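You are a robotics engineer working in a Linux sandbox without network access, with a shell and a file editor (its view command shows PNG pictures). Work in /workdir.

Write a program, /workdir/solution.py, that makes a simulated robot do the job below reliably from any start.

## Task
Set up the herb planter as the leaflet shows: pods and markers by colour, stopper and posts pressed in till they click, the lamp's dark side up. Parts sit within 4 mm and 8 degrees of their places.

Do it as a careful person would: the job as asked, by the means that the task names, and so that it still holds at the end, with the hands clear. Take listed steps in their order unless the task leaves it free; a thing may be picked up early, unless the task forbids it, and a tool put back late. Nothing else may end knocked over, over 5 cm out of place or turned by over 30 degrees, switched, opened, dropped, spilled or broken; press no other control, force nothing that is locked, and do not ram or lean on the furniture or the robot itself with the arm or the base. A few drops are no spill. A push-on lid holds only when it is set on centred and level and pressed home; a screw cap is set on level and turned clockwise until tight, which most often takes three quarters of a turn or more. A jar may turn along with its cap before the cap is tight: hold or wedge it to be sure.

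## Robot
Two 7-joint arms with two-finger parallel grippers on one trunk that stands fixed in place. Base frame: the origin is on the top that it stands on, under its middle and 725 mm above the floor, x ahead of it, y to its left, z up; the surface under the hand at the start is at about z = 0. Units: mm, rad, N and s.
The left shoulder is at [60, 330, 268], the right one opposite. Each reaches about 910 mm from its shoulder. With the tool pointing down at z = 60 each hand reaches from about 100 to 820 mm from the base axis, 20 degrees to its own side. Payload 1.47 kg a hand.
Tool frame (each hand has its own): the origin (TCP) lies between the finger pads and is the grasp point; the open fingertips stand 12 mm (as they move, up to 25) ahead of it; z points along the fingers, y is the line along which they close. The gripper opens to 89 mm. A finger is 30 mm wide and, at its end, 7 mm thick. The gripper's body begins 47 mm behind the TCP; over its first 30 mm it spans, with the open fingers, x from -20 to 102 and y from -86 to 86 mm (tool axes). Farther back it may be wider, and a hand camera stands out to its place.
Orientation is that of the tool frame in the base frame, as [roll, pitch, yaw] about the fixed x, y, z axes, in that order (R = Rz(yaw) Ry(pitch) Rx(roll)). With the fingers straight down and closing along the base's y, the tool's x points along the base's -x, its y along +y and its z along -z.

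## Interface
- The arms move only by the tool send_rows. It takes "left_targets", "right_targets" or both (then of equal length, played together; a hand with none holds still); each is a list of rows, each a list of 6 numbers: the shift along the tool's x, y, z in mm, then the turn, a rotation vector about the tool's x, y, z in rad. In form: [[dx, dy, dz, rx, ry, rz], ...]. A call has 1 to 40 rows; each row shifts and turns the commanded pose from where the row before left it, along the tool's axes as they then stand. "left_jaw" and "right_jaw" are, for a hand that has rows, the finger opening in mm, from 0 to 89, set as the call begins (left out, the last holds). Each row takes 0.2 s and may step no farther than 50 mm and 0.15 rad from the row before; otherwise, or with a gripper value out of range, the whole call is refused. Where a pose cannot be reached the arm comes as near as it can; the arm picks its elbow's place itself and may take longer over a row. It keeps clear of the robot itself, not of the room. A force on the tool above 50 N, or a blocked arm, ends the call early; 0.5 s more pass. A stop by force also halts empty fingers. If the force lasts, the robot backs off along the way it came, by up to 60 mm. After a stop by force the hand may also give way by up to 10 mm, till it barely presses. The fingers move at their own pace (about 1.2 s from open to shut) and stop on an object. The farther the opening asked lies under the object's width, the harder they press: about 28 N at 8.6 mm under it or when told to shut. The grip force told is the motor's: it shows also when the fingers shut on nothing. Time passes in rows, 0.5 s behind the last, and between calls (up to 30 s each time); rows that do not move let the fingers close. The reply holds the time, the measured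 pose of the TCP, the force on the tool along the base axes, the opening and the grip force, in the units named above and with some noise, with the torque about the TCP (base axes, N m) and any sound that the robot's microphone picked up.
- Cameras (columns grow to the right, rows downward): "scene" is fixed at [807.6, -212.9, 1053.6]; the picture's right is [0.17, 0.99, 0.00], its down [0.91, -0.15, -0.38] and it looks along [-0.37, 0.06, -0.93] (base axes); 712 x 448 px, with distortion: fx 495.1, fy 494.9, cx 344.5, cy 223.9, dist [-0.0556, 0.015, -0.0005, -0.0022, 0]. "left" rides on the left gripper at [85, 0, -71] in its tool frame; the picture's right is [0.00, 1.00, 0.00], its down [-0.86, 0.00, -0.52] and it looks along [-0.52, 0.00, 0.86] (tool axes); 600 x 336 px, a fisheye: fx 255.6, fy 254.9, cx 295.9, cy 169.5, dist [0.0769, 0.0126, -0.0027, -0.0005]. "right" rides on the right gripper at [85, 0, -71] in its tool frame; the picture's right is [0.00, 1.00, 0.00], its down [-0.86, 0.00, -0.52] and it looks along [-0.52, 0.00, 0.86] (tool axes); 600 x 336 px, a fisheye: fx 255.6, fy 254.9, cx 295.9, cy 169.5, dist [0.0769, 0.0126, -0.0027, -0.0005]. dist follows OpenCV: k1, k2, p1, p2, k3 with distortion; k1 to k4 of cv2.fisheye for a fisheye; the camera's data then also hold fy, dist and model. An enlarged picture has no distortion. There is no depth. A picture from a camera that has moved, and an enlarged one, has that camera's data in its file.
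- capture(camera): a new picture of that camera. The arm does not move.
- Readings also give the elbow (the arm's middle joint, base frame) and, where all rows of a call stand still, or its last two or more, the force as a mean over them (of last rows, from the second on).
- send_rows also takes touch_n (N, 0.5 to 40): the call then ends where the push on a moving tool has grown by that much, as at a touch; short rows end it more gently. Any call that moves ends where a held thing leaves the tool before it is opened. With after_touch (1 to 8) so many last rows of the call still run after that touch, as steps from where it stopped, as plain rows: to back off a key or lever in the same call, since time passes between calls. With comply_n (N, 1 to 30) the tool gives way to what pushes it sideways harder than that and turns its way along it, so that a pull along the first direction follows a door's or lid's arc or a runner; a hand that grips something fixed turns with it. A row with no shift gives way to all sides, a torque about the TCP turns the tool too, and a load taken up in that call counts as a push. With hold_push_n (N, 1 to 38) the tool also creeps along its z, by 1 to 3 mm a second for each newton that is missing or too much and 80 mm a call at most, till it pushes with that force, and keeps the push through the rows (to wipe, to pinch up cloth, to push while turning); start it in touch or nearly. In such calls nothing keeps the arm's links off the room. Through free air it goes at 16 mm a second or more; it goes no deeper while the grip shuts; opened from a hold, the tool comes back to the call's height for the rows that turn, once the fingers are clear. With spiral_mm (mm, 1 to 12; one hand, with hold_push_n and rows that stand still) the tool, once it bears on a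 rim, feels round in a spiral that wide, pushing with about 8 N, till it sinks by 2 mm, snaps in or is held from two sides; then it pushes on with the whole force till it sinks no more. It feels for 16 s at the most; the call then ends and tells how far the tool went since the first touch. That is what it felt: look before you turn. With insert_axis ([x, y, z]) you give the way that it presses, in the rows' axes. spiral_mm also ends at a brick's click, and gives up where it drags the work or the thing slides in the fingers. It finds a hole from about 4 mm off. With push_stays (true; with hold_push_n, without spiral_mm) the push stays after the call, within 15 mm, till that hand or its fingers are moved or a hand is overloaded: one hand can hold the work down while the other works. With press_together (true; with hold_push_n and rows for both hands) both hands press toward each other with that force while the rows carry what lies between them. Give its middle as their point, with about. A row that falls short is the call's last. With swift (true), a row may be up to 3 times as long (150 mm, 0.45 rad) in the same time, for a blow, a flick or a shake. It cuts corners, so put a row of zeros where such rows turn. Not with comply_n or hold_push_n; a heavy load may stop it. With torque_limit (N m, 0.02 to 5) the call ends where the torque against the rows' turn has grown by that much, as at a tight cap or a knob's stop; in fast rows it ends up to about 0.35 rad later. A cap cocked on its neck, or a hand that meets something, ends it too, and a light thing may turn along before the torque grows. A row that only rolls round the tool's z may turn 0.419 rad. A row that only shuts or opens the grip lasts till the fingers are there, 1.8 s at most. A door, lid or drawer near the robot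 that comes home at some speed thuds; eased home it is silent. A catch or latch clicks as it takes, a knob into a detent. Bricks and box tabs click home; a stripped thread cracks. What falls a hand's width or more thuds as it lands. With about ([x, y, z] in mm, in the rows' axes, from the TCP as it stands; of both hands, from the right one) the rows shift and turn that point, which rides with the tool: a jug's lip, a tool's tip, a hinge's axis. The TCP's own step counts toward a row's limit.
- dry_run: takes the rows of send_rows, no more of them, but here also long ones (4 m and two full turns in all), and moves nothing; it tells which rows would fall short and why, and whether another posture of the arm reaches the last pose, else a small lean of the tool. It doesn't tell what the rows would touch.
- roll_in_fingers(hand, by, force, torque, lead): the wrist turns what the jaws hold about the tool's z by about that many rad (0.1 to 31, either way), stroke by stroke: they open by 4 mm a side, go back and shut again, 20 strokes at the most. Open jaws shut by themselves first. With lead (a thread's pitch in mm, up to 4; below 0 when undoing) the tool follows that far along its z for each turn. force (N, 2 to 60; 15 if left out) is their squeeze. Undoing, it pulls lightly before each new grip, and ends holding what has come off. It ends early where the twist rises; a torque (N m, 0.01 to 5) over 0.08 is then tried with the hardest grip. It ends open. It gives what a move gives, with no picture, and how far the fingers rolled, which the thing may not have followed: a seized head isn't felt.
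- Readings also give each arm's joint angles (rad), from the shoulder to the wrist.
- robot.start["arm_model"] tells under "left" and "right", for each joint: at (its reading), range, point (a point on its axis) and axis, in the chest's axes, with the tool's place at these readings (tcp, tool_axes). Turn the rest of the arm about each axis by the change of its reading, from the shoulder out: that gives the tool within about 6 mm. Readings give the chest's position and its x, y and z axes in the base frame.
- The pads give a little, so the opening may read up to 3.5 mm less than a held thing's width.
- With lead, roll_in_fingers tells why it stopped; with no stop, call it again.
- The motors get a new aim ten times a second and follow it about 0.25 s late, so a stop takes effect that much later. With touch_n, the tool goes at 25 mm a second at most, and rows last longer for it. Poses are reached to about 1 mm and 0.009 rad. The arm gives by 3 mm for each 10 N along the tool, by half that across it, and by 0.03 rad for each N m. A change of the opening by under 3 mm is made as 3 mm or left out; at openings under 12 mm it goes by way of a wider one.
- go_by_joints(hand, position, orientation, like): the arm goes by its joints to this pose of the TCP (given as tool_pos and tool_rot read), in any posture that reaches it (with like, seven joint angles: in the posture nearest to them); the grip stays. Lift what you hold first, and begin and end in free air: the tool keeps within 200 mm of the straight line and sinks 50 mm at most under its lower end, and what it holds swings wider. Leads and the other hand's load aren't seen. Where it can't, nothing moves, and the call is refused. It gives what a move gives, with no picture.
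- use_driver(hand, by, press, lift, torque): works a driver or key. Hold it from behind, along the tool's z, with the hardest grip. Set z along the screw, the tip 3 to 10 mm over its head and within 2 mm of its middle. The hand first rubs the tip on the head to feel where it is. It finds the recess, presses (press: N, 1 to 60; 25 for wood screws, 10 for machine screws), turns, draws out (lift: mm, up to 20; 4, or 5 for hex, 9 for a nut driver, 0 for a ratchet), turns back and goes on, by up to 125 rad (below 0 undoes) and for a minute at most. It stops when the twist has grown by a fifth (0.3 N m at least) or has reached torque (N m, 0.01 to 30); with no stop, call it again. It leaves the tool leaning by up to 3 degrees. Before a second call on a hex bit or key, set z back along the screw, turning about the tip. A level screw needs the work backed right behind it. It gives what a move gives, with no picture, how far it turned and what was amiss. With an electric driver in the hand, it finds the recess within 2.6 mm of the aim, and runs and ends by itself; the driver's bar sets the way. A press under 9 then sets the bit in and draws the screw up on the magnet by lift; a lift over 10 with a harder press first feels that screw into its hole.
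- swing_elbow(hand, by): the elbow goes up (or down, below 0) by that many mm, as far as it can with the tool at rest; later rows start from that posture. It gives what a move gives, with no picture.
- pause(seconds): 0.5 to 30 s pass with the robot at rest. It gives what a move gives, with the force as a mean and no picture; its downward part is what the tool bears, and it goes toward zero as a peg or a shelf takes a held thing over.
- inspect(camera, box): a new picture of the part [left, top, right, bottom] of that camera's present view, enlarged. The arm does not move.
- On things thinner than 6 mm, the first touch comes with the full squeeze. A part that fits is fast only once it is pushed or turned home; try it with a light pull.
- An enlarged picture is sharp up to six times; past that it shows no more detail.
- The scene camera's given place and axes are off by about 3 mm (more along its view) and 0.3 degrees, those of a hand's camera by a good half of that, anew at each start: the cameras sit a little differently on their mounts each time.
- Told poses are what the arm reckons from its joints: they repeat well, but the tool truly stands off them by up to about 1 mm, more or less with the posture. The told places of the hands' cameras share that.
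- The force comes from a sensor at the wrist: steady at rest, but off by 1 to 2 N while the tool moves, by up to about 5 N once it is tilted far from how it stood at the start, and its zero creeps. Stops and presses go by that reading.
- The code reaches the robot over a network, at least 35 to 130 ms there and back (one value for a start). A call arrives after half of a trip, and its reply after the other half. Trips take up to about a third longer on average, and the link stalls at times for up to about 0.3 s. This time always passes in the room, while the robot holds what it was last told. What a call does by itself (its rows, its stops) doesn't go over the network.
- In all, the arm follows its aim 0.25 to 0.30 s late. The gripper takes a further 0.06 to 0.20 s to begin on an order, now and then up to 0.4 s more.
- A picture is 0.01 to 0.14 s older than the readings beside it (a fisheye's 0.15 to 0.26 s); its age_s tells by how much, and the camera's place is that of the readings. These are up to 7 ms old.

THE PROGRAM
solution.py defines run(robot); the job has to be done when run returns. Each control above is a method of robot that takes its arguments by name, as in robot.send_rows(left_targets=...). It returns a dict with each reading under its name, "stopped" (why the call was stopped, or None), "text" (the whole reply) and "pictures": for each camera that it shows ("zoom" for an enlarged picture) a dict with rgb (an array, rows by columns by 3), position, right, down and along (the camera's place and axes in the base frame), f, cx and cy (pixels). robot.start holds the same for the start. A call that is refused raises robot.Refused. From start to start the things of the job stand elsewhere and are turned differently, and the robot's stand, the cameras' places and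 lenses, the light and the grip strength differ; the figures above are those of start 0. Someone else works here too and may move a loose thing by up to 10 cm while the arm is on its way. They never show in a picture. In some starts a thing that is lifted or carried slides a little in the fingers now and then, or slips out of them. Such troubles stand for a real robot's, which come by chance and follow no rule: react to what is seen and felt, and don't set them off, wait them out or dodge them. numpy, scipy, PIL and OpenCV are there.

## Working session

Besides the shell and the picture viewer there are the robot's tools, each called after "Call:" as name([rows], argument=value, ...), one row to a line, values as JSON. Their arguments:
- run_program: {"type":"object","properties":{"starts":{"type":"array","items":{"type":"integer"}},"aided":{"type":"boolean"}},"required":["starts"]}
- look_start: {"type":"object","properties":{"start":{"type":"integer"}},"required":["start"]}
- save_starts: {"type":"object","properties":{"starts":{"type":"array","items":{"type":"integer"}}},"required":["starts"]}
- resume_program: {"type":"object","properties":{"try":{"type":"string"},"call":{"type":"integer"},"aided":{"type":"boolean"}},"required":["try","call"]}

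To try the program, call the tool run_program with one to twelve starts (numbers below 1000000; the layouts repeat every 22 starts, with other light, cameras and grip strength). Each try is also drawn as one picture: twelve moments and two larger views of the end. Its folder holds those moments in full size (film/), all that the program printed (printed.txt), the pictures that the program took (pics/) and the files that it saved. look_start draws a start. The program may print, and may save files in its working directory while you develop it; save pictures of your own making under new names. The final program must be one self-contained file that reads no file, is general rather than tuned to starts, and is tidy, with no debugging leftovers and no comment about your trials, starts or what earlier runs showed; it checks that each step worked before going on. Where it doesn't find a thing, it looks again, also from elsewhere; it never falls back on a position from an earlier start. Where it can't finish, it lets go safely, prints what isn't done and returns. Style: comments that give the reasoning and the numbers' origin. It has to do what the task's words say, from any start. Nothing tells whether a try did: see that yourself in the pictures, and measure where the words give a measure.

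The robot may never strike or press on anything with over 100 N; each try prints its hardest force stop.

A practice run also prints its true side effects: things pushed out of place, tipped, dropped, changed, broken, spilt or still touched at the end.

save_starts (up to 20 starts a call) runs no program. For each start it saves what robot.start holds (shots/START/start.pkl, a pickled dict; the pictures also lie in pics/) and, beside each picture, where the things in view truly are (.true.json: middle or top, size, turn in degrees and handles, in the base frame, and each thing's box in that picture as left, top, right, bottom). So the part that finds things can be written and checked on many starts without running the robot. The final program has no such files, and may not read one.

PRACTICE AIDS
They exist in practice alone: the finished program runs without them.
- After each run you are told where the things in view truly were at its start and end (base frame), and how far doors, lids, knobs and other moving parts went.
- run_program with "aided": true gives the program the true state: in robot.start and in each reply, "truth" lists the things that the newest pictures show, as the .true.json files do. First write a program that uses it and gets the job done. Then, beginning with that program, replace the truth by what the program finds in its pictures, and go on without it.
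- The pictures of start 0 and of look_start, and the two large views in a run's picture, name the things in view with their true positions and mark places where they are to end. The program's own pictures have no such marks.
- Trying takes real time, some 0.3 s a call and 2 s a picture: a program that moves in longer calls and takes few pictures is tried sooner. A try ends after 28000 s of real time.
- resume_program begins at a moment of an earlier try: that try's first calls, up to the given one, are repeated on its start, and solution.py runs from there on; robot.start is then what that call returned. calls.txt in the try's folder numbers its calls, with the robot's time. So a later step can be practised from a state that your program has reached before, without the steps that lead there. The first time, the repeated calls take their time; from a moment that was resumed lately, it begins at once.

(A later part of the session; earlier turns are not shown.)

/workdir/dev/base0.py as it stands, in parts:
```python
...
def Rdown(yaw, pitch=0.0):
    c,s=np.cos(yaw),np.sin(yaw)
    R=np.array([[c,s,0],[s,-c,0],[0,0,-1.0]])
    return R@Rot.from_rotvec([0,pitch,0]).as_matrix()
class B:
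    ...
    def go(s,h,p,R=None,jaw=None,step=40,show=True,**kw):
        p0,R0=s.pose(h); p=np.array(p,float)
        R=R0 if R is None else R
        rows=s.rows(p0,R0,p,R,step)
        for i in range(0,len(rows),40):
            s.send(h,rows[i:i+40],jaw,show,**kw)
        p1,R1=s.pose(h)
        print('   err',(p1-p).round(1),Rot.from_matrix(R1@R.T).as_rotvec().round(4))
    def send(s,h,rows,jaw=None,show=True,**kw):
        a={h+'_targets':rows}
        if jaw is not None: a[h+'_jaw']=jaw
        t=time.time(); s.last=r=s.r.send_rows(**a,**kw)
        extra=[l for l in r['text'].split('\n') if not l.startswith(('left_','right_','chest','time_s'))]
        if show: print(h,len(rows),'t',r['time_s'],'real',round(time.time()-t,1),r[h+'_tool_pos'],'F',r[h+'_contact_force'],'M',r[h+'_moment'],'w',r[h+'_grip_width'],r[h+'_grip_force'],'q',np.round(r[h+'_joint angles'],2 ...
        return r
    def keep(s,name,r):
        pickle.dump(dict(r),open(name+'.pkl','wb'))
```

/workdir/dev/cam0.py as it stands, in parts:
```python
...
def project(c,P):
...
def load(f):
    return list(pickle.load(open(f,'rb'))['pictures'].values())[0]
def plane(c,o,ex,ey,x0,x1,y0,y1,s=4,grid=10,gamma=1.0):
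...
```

View /workdir/tmp/a.png

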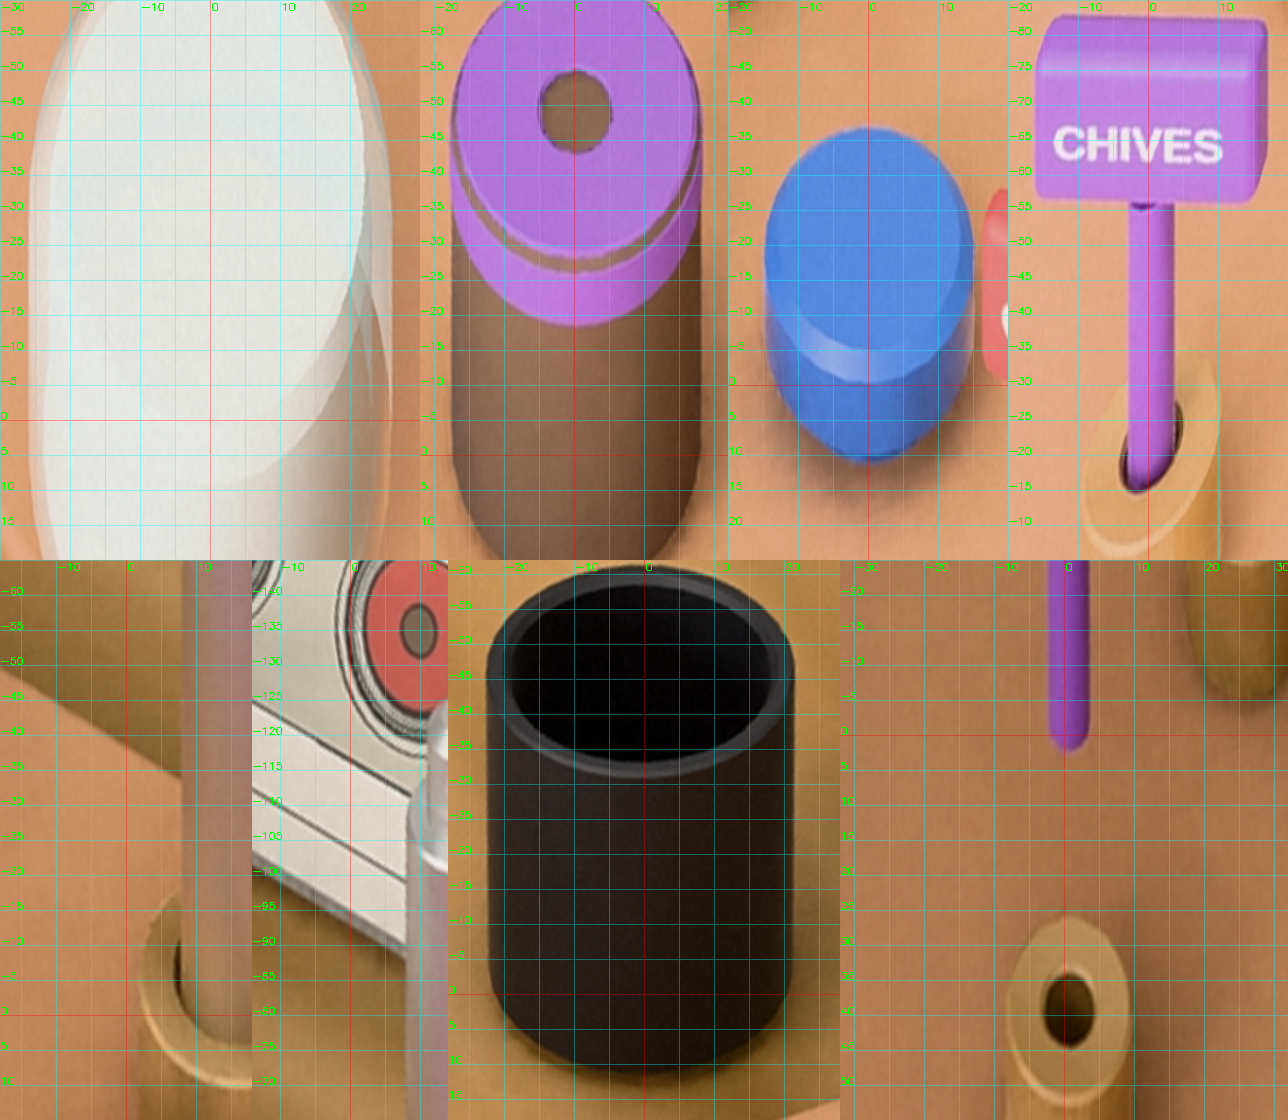

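```bash
cd /workdir; cat dev/base0.py dev/cam0.py > solution.py; cat >> solution.py <<'E'
def run(robot):
    b=B(robot); log=[]
    def note(tag,h):
        r=b.last; log.append((tag,h,r[h+'_tool_pos'],r[h+'_tool_rot'],r[h+'_joint angles'],r['time_s']))
        print('##',tag,r['time_s'],r[h+'_tool_pos'],r[h+'_tool_rot'],r[h+'_joint angles'],r[h+'_elbow'],r['stopped'])
    def gbj(h,p,R,like=None):
        kw={} if like is None else {'like':like}
        b.last=r=robot.go_by_joints(hand=h,position=list(map(float,p)),orientation=list(map(float,Rot.from_matrix(R).as_euler('xyz'))),**kw)
        note('gbj',h)
    def rows(tag,h,rows,**kw):
        b.send(h,rows,show=False,**kw); note(tag,h)
    note('start','left')
    b.go('left',[330,560,400],Rdown(np.pi),show=False); note('park','left')
    b.go('right',[330,-560,400],Rdown(np.pi),show=False); note('park','right')
    b.keep('s0',robot.capture(camera='scene'))
    rows('roll','right',[[0,0,0,0,0,np.pi/8]]*8)
    gbj('right',[330,-560,400],Rdown(0),[-0.7,-0.3,0,1.8,0,1.5,0])
    rows('shift','right',b.rows(np.array([330,-560,400.]),Rdown(0),np.array([530,0,200.]),Rdown(0),50))
    rows('roll','right',[[0,0,0,0,0,np.pi/8]]*4)
    rows('roll','right',[[0,0,0,0,0,-np.pi/8]]*8)
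    rows('mix','right',b.rows(np.array([530,0,200.]),Rdown(np.pi/2),np.array([500,-400,200.]),Rdown(0),50))
    rows('shift','right',b.rows(np.array([500,-400,200.]),Rdown(0),np.array([530,0,200.]),Rdown(0),50))
    b.last=robot.swing_elbow(hand='right',by=100); note('swing','right')
    gbj('right',[530,0,200],Rdown(0),[0.6,0.3,0,1.5,0,1.2,0])
    for i in range(3): rows('still','right',[[0]*6])
    for d in (0.3,0.3,0.3,0.3,-0.3,-0.3,-0.3,-0.3): rows('small','right',[[d,d,0,0,0,0]])
    rows('down','right',[[0,0,20,0,0,0]]*2)
    rows('down slow','right',[[0,0,5,0,0,0]]*4,touch_n=4)
    rows('down slow','right',[[0,0,2,0,0,0]]*4,touch_n=4)
    rows('up','right',[[0,0,-17,0,0,0]]*4)
    gbj('right',[500,-400,200],Rdown(1),[0,0.3,0,1.5,0,1.2,0])
    pickle.dump((robot.start['arm_model'],log),open('log.pkl','wb'))
E
```

```text
(no output)
```

Call:
run_program(starts=[17,6], aided=true)

```text
start 17: the program ran to its end; ended at 43 s after 28 calls; force stops 0; side effects: none; picture: runs/008_start17/film.png
truly, at the start (base frame, mm): herb planter middle [530.0, 0.0, 42.0], turned 90.0 degrees; seed basket middle [496.0, -361.0, 27.0], turned -14.0 degrees; green seed pod middle [460.0, -235.0, 36.0], turned 90.0 degrees; seedling dome middle [371.0, -45.0, 31.0], turned -89.0 degrees; green herb marker middle [396.0, 300.0, 52.0], turned 90.0 degrees; seed basket middle [326.0, -307.0, 22.0], turned -104.0 degrees; purple seed pod middle [460.0, 200.0, 36.0], turned 90.0 degrees; seedling dome middle [624.0, 283.0, 31.0], turned -77.0 degrees; purple herb marker middle [520.0, 300.0, 52.0], turned 90.0 degrees; seed basket middle [301.0, -100.0, 22.0], turned 80.0 degrees; red seed pod middle [563.0, -224.0, 36.0], turned 128.0 degrees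; seedling dome middle [660.0, 127.0, 28.0], turned -48.0 degrees; red herb marker middle [458.0, 300.0, 52.0], turned 90.0 degrees; grow lamp middle [410.0, 0.0, 59.0], turned 90.0 degrees; filler stopper middle [425.0, 250.0, 22.0], turned 90.0 degrees; lamp post middle [380.0, -180.0, 79.0], turned 90.0 degrees
truly, at the end (base frame, mm): herb planter middle [530.0, 0.0, 42.0], turned 90.0 degrees; seed basket middle [496.0, -361.0, 27.0], turned -14.0 degrees; green seed pod middle [460.0, -235.0, 36.0], turned 90.0 degrees; seedling dome middle [371.0, -45.0, 31.0], turned -89.0 degrees; green herb marker middle [396.0, 300.0, 52.0], turned 90.0 degrees; seed basket middle [326.0, -307.0, 22.0], turned -104.0 degrees; purple seed pod middle [460.0, 200.0, 36.0], turned 90.0 degrees; seedling dome middle [624.0, 283.0, 31.0], turned -77.0 degrees; purple herb marker middle [520.0, 300.0, 52.0], turned 90.0 degrees; seed basket middle [310.0, -65.0, 22.0], turned -95.0 degrees; red seed pod middle [563.0, -224.0, 36.0], turned 128.0 degrees; seedling dome middle [660.0, 127.0, 28.0], turned -48.0 degrees; red herb marker middle [458.0, 300.0, 52.0], turned 90.0 degrees; grow lamp middle [410.0, 0.0, 59.0], turned 90.0 degrees; filler stopper middle [425.0, 250.0, 22.0], turned 90.0 degrees; lamp post middle [380.0, -180.0, 79.0], turned 90.0 degrees
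t 23.4 [530.2, -0.6, 200.0] [3.138, 0.0, 0.002] [0.147, 0.428, 0.565, 1.63, -0.248, 1.159, 0.771] [216.0, -278.1, 516.1] None
## swing 24.6 [529.2, 0.5, 200.3] [-3.141, -0.002, 0.002] [0.517, 0.372, 0.115, 1.639, -0.047, 1.133, 0.642] [192.2, -247.9, 522.0] None
## gbj 26.0 [529.5, -0.2, 200.2] [3.14, 0.0, 0.002] [0.963, 0.4, -0.421, 1.635, 0.175, 1.145, 0.497] [168.2, -212.2, 519.0] None
## still 26.8 [529.4, -0.2, 200.0] [3.14, 0.0, 0.002] [0.962, 0.4, -0.419, 1.635, 0.173, 1.145, 0.499] [168.2, -212.2, 519.0] None
## still 27.6 [529.4, -0.2, 200.0] [3.14, 0.0, 0.002] [0.962, 0.4, -0.419, 1.635, 0.173, 1.145, 0.499] [168.2, -212.2, 519.0] None
## still 28.3 [529.4, -0.2, 200.0] [3.14, 0.0, 0.002] [0.962, 0.4, -0.419, 1.635, 0.173, 1.145, 0.499] [168.2, -212.2, 519.0] None
## small 29.1 [530.3, -0.4, 200.0] [3.14, 0.0, 0.002] [0.96, 0.403, -0.419, 1.632, 0.175, 1.147, 0.497] [168.9, -212.0, 519.1] None
## small 29.9 [530.3, -0.3, 200.2] [3.14, 0.0, 0.002] [0.96, 0.401, -0.419, 1.632, 0.175, 1.147, 0.497] [168.9, -212.0, 519.1] None
## small 30.7 [530.4, -1.3, 200.2] [3.14, 0.0, 0.002] [0.96, 0.4, -0.419, 1.635, 0.173, 1.145, 0.496] [167.9, -213.0, 519.1] None
## small 31.5 [530.3, -1.2, 200.1] [3.14, 0.0, 0.002] [0.96, 0.4, -0.419, 1.635, 0.173, 1.145, 0.496] [167.9, -213.0, 519.1] None
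## small 32.2 [530.3, -1.2, 200.1] [3.14, 0.0, 0.002] [0.96, 0.4, -0.419, 1.634, 0.173, 1.145, 0.496] [167.9, -213.0, 519.1] None
## small 33.2 [530.3, -1.2, 200.1] [3.14, 0.0, 0.002] [0.96, 0.4, -0.419, 1.635, 0.173, 1.145, 0.496] [167.9, -213.0, 519.1] None
## small 34.0 [530.6, -0.2, 200.0] [3.14, 0.0, 0.002] [0.96, 0.403, -0.419, 1.632, 0.175, 1.147, 0.497] [169.0, -211.9, 519.0] None
## small 34.8 [529.6, -0.2, 200.2] [3.14, 0.0, 0.002] [0.962, 0.4, -0.419, 1.635, 0.173, 1.145, 0.499] [168.0, -212.9, 518.9] None
## down 35.7 [530.1, -0.3, 159.8] [3.14, 0.0, 0.002] [0.951, 0.44, -0.401, 1.696, 0.19, 1.047, 0.485] [174.0, -205.1, 512.9] None
## down slow 37.1 [529.5, -0.2, 140.2] [3.14, 0.0, 0.002] [0.946, 0.461, -0.391, 1.723, 0.201, 1.0, 0.48] [177.9, -201.1, 508.9] None
## down slow 38.5 [529.5, 0.1, 131.9] [3.14, 0.0, 0.002] [0.944, 0.471, -0.387, 1.731, 0.206, 0.981, 0.476] [180.0, -199.1, 507.0] None
## up 39.9 [529.7, -0.7, 200.1] [3.14, 0.0, 0.002] [0.942, 0.396, -0.396, 1.637, 0.162, 1.143, 0.506] [169.0, -213.9, 520.2] None
## gbj 43.2 [500.1, -399.5, 200.0] [-3.14, -0.002, 0.995] [0.503, -0.059, -0.651, 2.178, -0.04, 1.012, -1.122] [96.0, -345.8, 563.1] None

start 6: the program ran to its end; ended at 47 s after 28 calls; force stops 0; side effects: none; picture: runs/008_start6/film.png
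truly, at the start (base frame, mm): herb planter middle [552.0, -156.0, 42.0], turned 135.0 degrees; seed basket middle [779.0, -313.0, 34.0], turned -91.0 degrees; green seed pod middle [668.0, -371.0, 36.0], turned 135.0 degrees; seedling dome middle [511.0, 20.0, 31.0], turned -61.0 degrees; green herb marker middle [245.0, -38.0, 52.0], turned 135.0 degrees; seed basket middle [815.0, -412.0, 22.0], turned 166.0 degrees; purple seed pod middle [352.0, -27.0, 36.0], turned 87.0 degrees; seedling dome middle [453.0, 111.0, 31.0], turned -17.0 degrees; purple herb marker middle [332.0, 49.0, 52.0], turned 135.0 degrees; seed basket middle [439.0, -292.0, 34.0], turned -142.0 degrees; red seed pod middle [686.0, -304.0, 36.0], turned 135.0 degrees; seedling dome middle [658.0, -101.0, 31.0], turned 137.0 degrees; red herb marker middle [288.0, 6.0, 52.0], turned 135.0 degrees; grow lamp middle [467.0, -240.0, 59.0], turned 135.0 degrees; filler stopper middle [301.0, -53.0, 22.0], turned 135.0 degrees; lamp post middle [573.0, -389.0, 79.0], turned 135.0 degrees
truly, at the end (base frame, mm): herb planter middle [552.0, -156.0, 42.0], turned 135.0 degrees; seed basket middle [779.0, -313.0, 34.0], turned -91.0 degrees; green seed pod middle [668.0, -371.0, 36.0], turned 135.0 degrees; seedling dome middle [511.0, 20.0, 31.0], turned -61.0 degrees; green herb marker middle [245.0, -38.0, 52.0], turned 135.0 degrees; seed basket middle [815.0, -412.0, 22.0], turned 166.0 degrees; purple seed pod middle [352.0, -27.0, 36.0], turned 87.0 degrees; seedling dome middle [453.0, 111.0, 31.0], turned -17.0 degrees; purple herb marker middle [332.0, 49.0, 52.0], turned 135.0 degrees; seed basket middle [439.0, -292.0, 34.0], turned -142.0 degrees; red seed pod middle [686.0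, -304.0, 36.0], turned 135.0 degrees; seedling dome middle [658.0, -101.0, 31.0], turned 137.0 degrees; red herb marker middle [288.0, 6.0, 52.0], turned 135.0 degrees; grow lamp middle [467.0, -240.0, 59.0], turned 135.0 degrees; filler stopper middle [301.0, -53.0, 22.0], turned 135.0 degrees; lamp post middle [573.0, -389.0, 79.0], turned 135.0 degrees
[3.138, 0.0, 0.0] [0.15, 0.429, 0.562, 1.627, -0.248, 1.159, 0.771] [215.9, -277.7, 516.0] None
## swing 27.5 [529.9, 0.6, 199.9] [3.14, -0.002, 0.002] [0.501, 0.375, 0.134, 1.637, -0.056, 1.133, 0.649] [193.1, -249.0, 522.0] None
## gbj 29.0 [529.8, 0.1, 200.2] [-3.137, 0.002, 0.0] [0.965, 0.4, -0.424, 1.637, 0.182, 1.143, 0.494] [167.9, -212.1, 519.0] None
## still 29.9 [530.0, -0.2, 199.6] [-3.138, 0.002, 0.0] [0.963, 0.4, -0.422, 1.637, 0.18, 1.141, 0.496] [167.9, -212.1, 519.0] None
## still 30.7 [530.0, -0.2, 199.7] [-3.138, 0.002, 0.0] [0.963, 0.4, -0.422, 1.637, 0.18, 1.141, 0.496] [167.9, -213.1, 519.1] None
## still 31.6 [530.0, -0.2, 199.7] [-3.138, 0.002, 0.0] [0.963, 0.4, -0.422, 1.637, 0.18, 1.141, 0.496] [167.9, -213.1, 519.1] None
## small 32.4 [530.0, -0.2, 199.7] [-3.138, 0.002, 0.0] [0.963, 0.4, -0.422, 1.637, 0.18, 1.141, 0.496] [167.9, -213.1, 519.1] None
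## small 33.3 [530.0, -0.2, 199.7] [-3.138, 0.002, 0.0] [0.963, 0.4, -0.422, 1.637, 0.18, 1.141, 0.496] [167.9, -213.1, 519.1] None
## small 34.1 [531.1, -1.2, 199.7] [-3.138, 0.002, 0.0] [0.96, 0.401, -0.422, 1.635, 0.182, 1.141, 0.492] [167.9, -213.1, 519.1] None
## small 35.0 [531.0, -1.1, 199.7] [-3.138, 0.002, 0.0] [0.96, 0.401, -0.422, 1.635, 0.182, 1.141, 0.492] [167.9, -213.1, 519.1] None
## small 35.9 [531.0, -1.1, 199.8] [-3.138, 0.002, 0.0] [0.96, 0.401, -0.422, 1.635, 0.182, 1.141, 0.492] [167.9, -213.1, 519.1] None
## small 36.7 [531.0, -1.1, 199.8] [-3.138, 0.002, 0.0] [0.96, 0.401, -0.422, 1.635, 0.182, 1.141, 0.492] [167.9, -213.1, 519.1] None
## small 37.6 [529.8, 0.0, 199.7] [-3.138, 0.002, 0.0] [0.962, 0.4, -0.422, 1.637, 0.18, 1.141, 0.496] [167.9, -213.1, 519.1] None
## small 38.5 [529.9, -0.1, 199.7] [-3.138, 0.002, 0.0] [0.962, 0.4, -0.422, 1.637, 0.18, 1.141, 0.496] [167.9, -213.1, 519.1] None
## down 39.5 [530.3, -0.2, 159.8] [-3.138, 0.002, 0.0] [0.953, 0.438, -0.405, 1.698, 0.199, 1.044, 0.482] [173.9, -205.0, 513.1] None
## down slow 41.0 [529.8, -0.0, 140.1] [-3.138, 0.002, 0.0] [0.948, 0.461, -0.394, 1.724, 0.209, 0.997, 0.475] [177.9, -201.1, 509.0] None
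## down slow 42.5 [529.9, 0.1, 131.3] [-3.138, 0.002, 0.0] [0.944, 0.473, -0.391, 1.733, 0.215, 0.977, 0.473] [179.9, -198.8, 507.0] None
## up 43.9 [529.5, -0.2, 199.8] [-3.138, 0.002, -0.002] [0.944, 0.394, -0.4, 1.639, 0.169, 1.14, 0.503] [169.2, -214.2, 519.9] None
## gbj 46.6 [500.0, -400.7, 199.6] [3.138, -0.004, 1.0] [0.517, -0.065, -0.665, 2.183, -0.045, 1.005, -1.124] [94.9, -347.0, 562.8] None
```

```bash
cd /workdir; ls -la --time-style=full-iso runs/00[89]*/{solution.py,log.pkl,s0.pkl,film.png}; grep '##' runs/008*/printed.txt | head -13
```

```text
-rw-r--r-- 1 agent agent 1354711 1970-01-01 00:00:00.000000000 +0000 runs/008_start17/film.png
-rw-r--r-- 1 agent agent    5863 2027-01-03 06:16:30.174066284 +0000 runs/008_start17/log.pkl
-rw-r--r-- 1 agent agent  959699 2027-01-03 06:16:06.362152495 +0000 runs/008_start17/s0.pkl
-rw-r--r-- 1 agent agent    5802 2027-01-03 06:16:00.313795984 +0000 runs/008_start17/solution.py
-rw-r--r-- 1 agent agent 1707272 1970-01-01 00:00:00.000000000 +0000 runs/008_start6/film.png
-rw-r--r-- 1 agent agent    5863 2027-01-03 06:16:30.677958531 +0000 runs/008_start6/log.pkl
-rw-r--r-- 1 agent agent  959699 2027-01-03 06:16:06.492425579 +0000 runs/008_start6/s0.pkl
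-rw-r--r-- 1 agent agent    5802 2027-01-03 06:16:00.457288376 +0000 runs/008_start6/solution.py
runs/008_start17/printed.txt:## start 0.0 [417.8, 199.4, 316.6] [-3.141, 0.0, -3.14] [1.381, -0.532, -0.806, 2.105, -0.379, 1.435, -2.436] [75.1, 452.0, 538.8] None
runs/008_start17/printed.txt:## park 3.4 [331.2, 559.6, 401.0] [-3.141, -0.002, -3.14] [1.124, -1.134, -0.778, 1.822, -0.843, 2.119, -2.939] [-14.9, 571.0, 425.9] None
runs/008_start17/printed.txt:## park 6.8 [329.3, -559.6, 400.8] [3.141, 0.0, -3.14] [1.143, -1.161, -0.764, 1.822, -0.857, 2.142, -2.923] [-12.0, -576.1, 420.0] None
runs/008_start17/printed.txt:## roll 9.0 [330.0, -559.1, 400.9] [-3.142, -0.002, 0.0] [0.386, -0.602, -0.723, 1.906, -0.387, 1.7, -0.295] [-51.0, -413.0, 532.0] None
runs/008_start17/printed.txt:## gbj 11.2 [329.5, -560.3, 400.8] [3.14, -0.003, -0.002] [-0.183, -0.429, -0.384, 1.925, -0.157, 1.614, -0.541] [-20.0, -335.0, 554.9] None
runs/008_start17/printed.txt:## shift 14.4 [530.2, 1.1, 200.2] [3.136, -0.002, -0.002] [0.302, 0.398, 0.377, 1.628, -0.162, 1.147, 0.721] [205.9, -264.1, 519.0] None
runs/008_start17/printed.txt:## roll 15.8 [530.7, -0.9, 199.7] [-3.138, 0.0, -1.576] [0.492, 0.374, 0.141, 1.641, -0.059, 1.131, 2.224] [193.0, -250.0, 521.9] None
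runs/008_start17/printed.txt:## roll 18.0 [530.0, 0.2, 199.6] [-3.14, 0.0, 1.574] [0.105, 0.44, 0.62, 1.63, -0.271, 1.161, -0.787] [219.1, -282.7, 515.0] None
runs/008_start17/printed.txt:## mix 21.0 [499.3, -399.7, 200.0] [-3.141, -0.002, 0.0] [-0.367, -0.052, 0.206, 2.183, 0.014, 1.009, -0.169] [97.0, -333.0, 563.1] None
runs/008_start17/printed.txt:## shift 23.4 [530.2, -0.6, 200.0] [3.138, 0.0, 0.002] [0.147, 0.428, 0.565, 1.63, -0.248, 1.159, 0.771] [216.0, -278.1, 516.1] None
runs/008_start17/printed.txt:## swing 24.6 [529.2, 0.5, 200.3] [-3.141, -0.002, 0.002] [0.517, 0.372, 0.115, 1.639, -0.047, 1.133, 0.642] [192.2, -247.9, 522.0] None
runs/008_start17/printed.txt:## gbj 26.0 [529.5, -0.2, 200.2] [3.14, 0.0, 0.002] [0.963, 0.4, -0.421, 1.635, 0.175, 1.145, 0.497] [168.2, -212.2, 519.0] None
runs/008_start17/printed.txt:## still 26.8 [529.4, -0.2, 200.0] [3.14, 0.0, 0.002] [0.962, 0.4, -0.419, 1.635, 0.173, 1.145, 0.499] [168.2, -212.2, 519.0] None
```

```bash
cd /workdir; python - <<'E'
import sys; sys.path.insert(0,'dev')
from cam0 import *
from scipy.spatial.transform import Rotation as Rot
M,log=pickle.load(open('runs/008_start17/log.pkl','rb'))
def fk(m,q):
    R=np.eye(3);t=np.array([0,0,268.]);P=[];A=[]
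    for i in range(7):
        p=np.array(m['point'][i]);a=np.array(m['axis'][i]); P.append(R@p+t);A.append(R@a)
        Ri=Rot.from_rotvec(a*(q[i]-m['at'][i])).as_matrix(); t=t+R@(p-Ri@p);R=R@Ri
    return R@m['tcp']+t,R@np.array(m['tool_axes']).T,np.array(P),np.array(A)
last={}
for tag,h,p,r,q,t in log[:11]:
    m=M[h]; p1,R1,P,A=fk(m,q); Rt=Rot.from_euler('xyz',r).as_matrix()
    print(tag,(p1-p).round(1),Rot.from_matrix(R1@Rt.T).magnitude().round(3),P[3].round())
    if h in last and tag not in('gbj','swing'):
        qq=np.array(last[h]); p0,R0,_,_=fk(m,qq); rv=Rot.from_matrix(R1@R0.T).as_rotvec()
        if np.linalg.norm(rv)>3 and rv[2]*(q[6]-qq[6])>0: rv=-rv
        for s in np.linspace(0,1,40):
            pc,Rc,P,A=fk(m,qq); J=np.vstack([np.cross(A,pc-P).T,A.T])
            qq=qq+np.linalg.pinv(J)@np.r_[p0+s*(p1-p0)-pc,Rot.from_matrix(Rot.from_rotvec(s*rv).as_matrix()@R0@Rc.T).as_rotvec()]
        print('    pred-true',(qq-q).round(2))
    last[h]=q
ims=[load(f'runs/008_start{i}/s0.pkl')['rgb'] for i in (17,6)]
cv2.imwrite('tmp/a.png',np.hstack(ims)[:,:,::-1])
from scipy.optimize import least_squares
import json
for i in (1,23,6,28,12,34,15,37,9,31,13,35,18,26,8):
    c=pickle.load(open(f'shots/{i}/start.pkl','rb'))['pictures']['scene']
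    L=[t for t in json.load(open(f'shots/{i}/pics/000_scene.true.json'))['things'] if t['name']=='grow lamp'][0]
    a=np.radians(L['yaw']);u=np.array([np.cos(a),np.sin(a),0]);v=np.array([-u[1],u[0],0]);o=np.array([*L['centre'][:2],0])
    if i in (1,6,26,8):
        t=np.radians(60)
        cv2.imwrite(f'tmp/l{i}.png',plane(c,o+v*130,u,-(v*np.cos(t)+[0,0,np.sin(t)]),-350,300,-400,40,s=1.1,grid=50))
cv2.imwrite('tmp/b.png',np.vstack([np.hstack([cv2.imread(f'tmp/l{i}.png') for i in r]) for r in ((1,6),(26,8))]))
E
```

```text
Traceback (most recent call last):
  File "<stdin>", line 14, in <module>
AttributeError: 'float' object has no attribute 'round'
```

View /workdir/tmp/a.png

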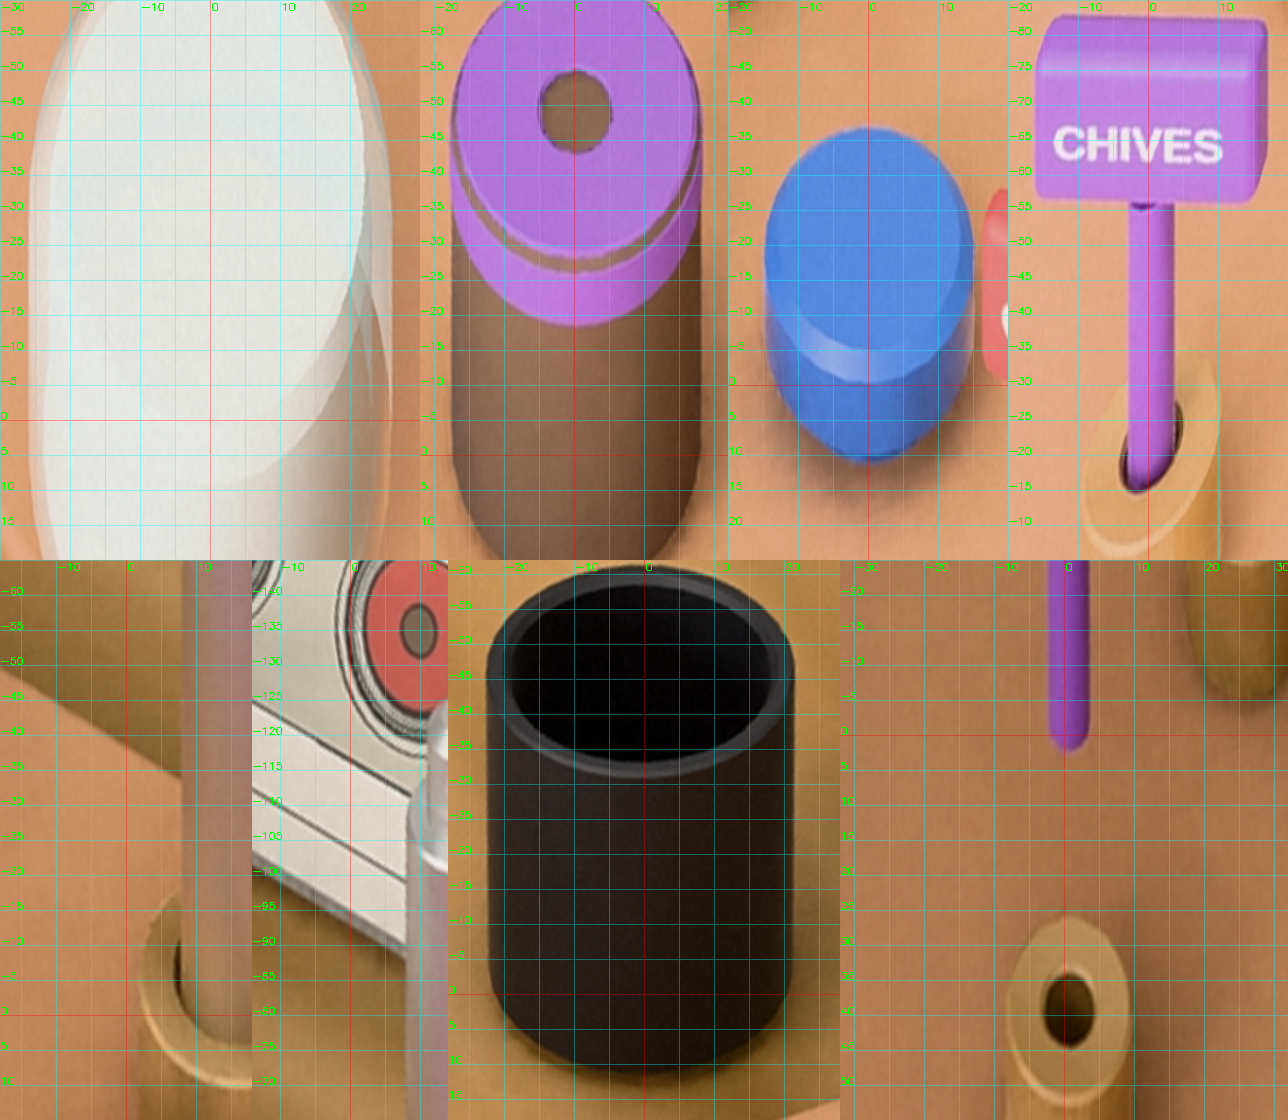

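View /workdir/tmp/b.png

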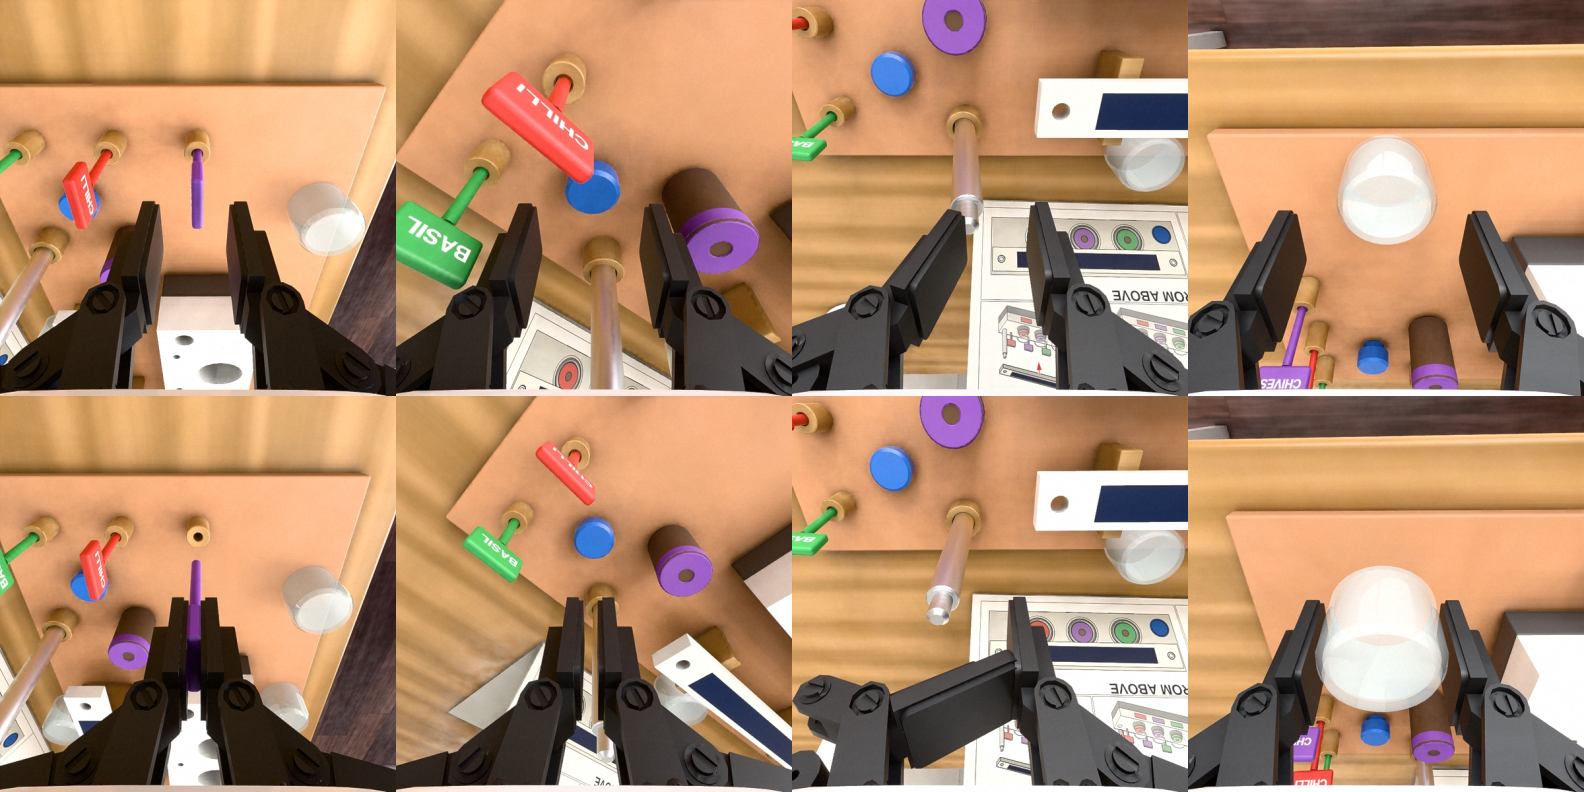

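```bash
cd /workdir; rm -f tmp/a.png tmp/b.png; python - <<'E'
import sys; sys.path.insert(0,'dev')
from cam0 import *
from scipy.spatial.transform import Rotation as Rot
M,log=pickle.load(open('runs/008_start17/log.pkl','rb'))
def fk(m,q):
    R=np.eye(3);t=np.array([0,0,268.]);P=[];A=[]
    for i in range(7):
        p=np.array(m['point'][i]);a=np.array(m['axis'][i]); P.append(R@p+t);A.append(R@a)
        Ri=Rot.from_rotvec(a*(q[i]-m['at'][i])).as_matrix(); t=t+R@(p-Ri@p);R=R@Ri
    return R@m['tcp']+t,R@np.array(m['tool_axes']).T,np.array(P),np.array(A)
last={}
for tag,h,p,r,q,t in log[:11]:
    m=M[h]; p1,R1,P,A=fk(m,q); Rt=Rot.from_euler('xyz',r).as_matrix()
    print(tag,(p1-p).round(1),round(Rot.from_matrix(R1@Rt.T).magnitude(),3),P[3].round())
    if h in last and tag not in('gbj','swing'):
        qq=np.array(last[h]); p0,R0,_,_=fk(m,qq); rv=Rot.from_matrix(R1@R0.T).as_rotvec()
        if np.linalg.norm(rv)>3 and rv[2]*(q[6]-qq[6])>0: rv=-rv
        for s in np.linspace(0,1,40):
            pc,Rc,P,A=fk(m,qq); J=np.vstack([np.cross(A,pc-P).T,A.T])
            qq=qq+np.linalg.pinv(J)@np.r_[p0+s*(p1-p0)-pc,Rot.from_matrix(Rot.from_rotvec(s*rv).as_matrix()@R0@Rc.T).as_rotvec()]
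        print('    pred-true',(qq-q).round(2))
    last[h]=q
from scipy.optimize import least_squares
import json
# leaflet: four corners of the biggest pale patch
def leaf(c,i):
    L=[t for t in json.load(open(f'shots/{i}/pics/000_scene.true.json'))['things'] if t['name']=='grow lamp'][0]
    a=np.radians(L['yaw']);u=np.array([np.cos(a),np.sin(a),0]);v=np.array([-u[1],u[0],0]);o=np.array([*L['centre'][:2],0])
    im=c['rgb'].astype(float); m=((im[...,2]>0.8*im[...,0])&(im[...,2]>160)).astype(np.uint8)
    seed=project(c,o+v*200+[0,0,140])
    cs=[k for k in cv2.findContours(m,cv2.RETR_EXTERNAL,cv2.CHAIN_APPROX_NONE)[0] if cv2.pointPolygonTest(cv2.convexHull(k),tuple(seed),False)>0]
    h=cv2.convexHull(max(cs,key=cv2.contourArea)); q=cv2.approxPolyDP(h,6,True)[:,0]
    if len(q)!=4: print(i,len(q)); return
    def cor(x):
        uu=u*np.cos(x[2])+v*np.sin(x[2]);vv=np.array([-uu[1],uu[0],0]);w=vv*np.cos(x[3])+[0,0,np.sin(x[3])]
        return project(c,[o+u*x[0]+v*x[1]+[0,0,2]+uu*s*x[4]/2+w*k*x[5] for s in(-1,1) for k in (0,1)])
    x=np.array([-40,130,0,1.1,400,320.]); q=q[np.linalg.norm(cor(x)[:,None]-q,axis=2).argmin(1)]
    r=least_squares(lambda x:(cor(x)-q).ravel(),x); print(i,r.x.round(2),np.abs(r.fun).max().round(1))
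for i in (17,6): leaf(load(f'runs/008_start{i}/s0.pkl'),i)
for i in range(40): leaf(pickle.load(open(f'shots/{i}/start.pkl','rb'))['pictures']['scene'],i) if i in (1,23,6,28,15,37,9,31,13,35,18) else 0
ims=[load(f'runs/008_start{i}/s0.pkl')['rgb'] for i in (17,6)]
cv2.imwrite('tmp/a.png',np.hstack(ims)[:,:,::-1])
E
```

```text
start [-0.1  0.1  0.1] 0.002 [ 75. 452. 539.]
park [ 0.2 -0.1  0.4] 0.004 [-15. 571. 426.]
    pred-true [-0.13  0.11 -0.04  0.02  0.09 -0.11 -0.1 ]
park [-0.1 -0.2  0.6] 0.003 [ -12. -576.  420.]
roll [-0.2  0.2 -0.1] 0.001 [ -51. -412.  532.]
    pred-true [ 0.01 -0.   -0.   -0.   -0.    0.    0.  ]
gbj [ 0.1  0.1 -0.3] 0.001 [ -20. -335.  555.]
shift [0.1 0.2 0.6] 0.002 [ 206. -264.  519.]
    pred-true [-0. -0.  0.  0. -0. -0.  0.]
roll [-0.3 -0.4 -0.7] 0.003 [ 194. -250.  522.]
    pred-true [-0.01  0.    0.01 -0.   -0.01  0.    0.  ]
roll [-0.7  0.8  0. ] 0.002 [ 219. -283.  515.]
    pred-true [ 0.02 -0.01 -0.02  0.    0.01 -0.    0.01]
mix [ 0.1 -0.2 -0.1] 0.001 [  98. -333.  563.]
    pred-true [-0.04 -0.    0.03  0.    0.   -0.   -0.  ]
shift [-0.2 -0.1 -0.4] 0.002 [ 216. -278.  516.]
    pred-true [ 0.02 -0.01 -0.03  0.    0.01 -0.   -0.01]
swing [ 0.2 -0.1 -0. ] 0.002 [ 192. -248.  522.]
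17 5
6 5
1 7
6 5
9 5
13 5
15 6
18 [-7.7670e+01  1.4336e+02  1.5000e-01  1.0600e+00  4.1688e+02  2.9720e+02] 0.5
23 6
28 5
31 5
35 5
37 6
```

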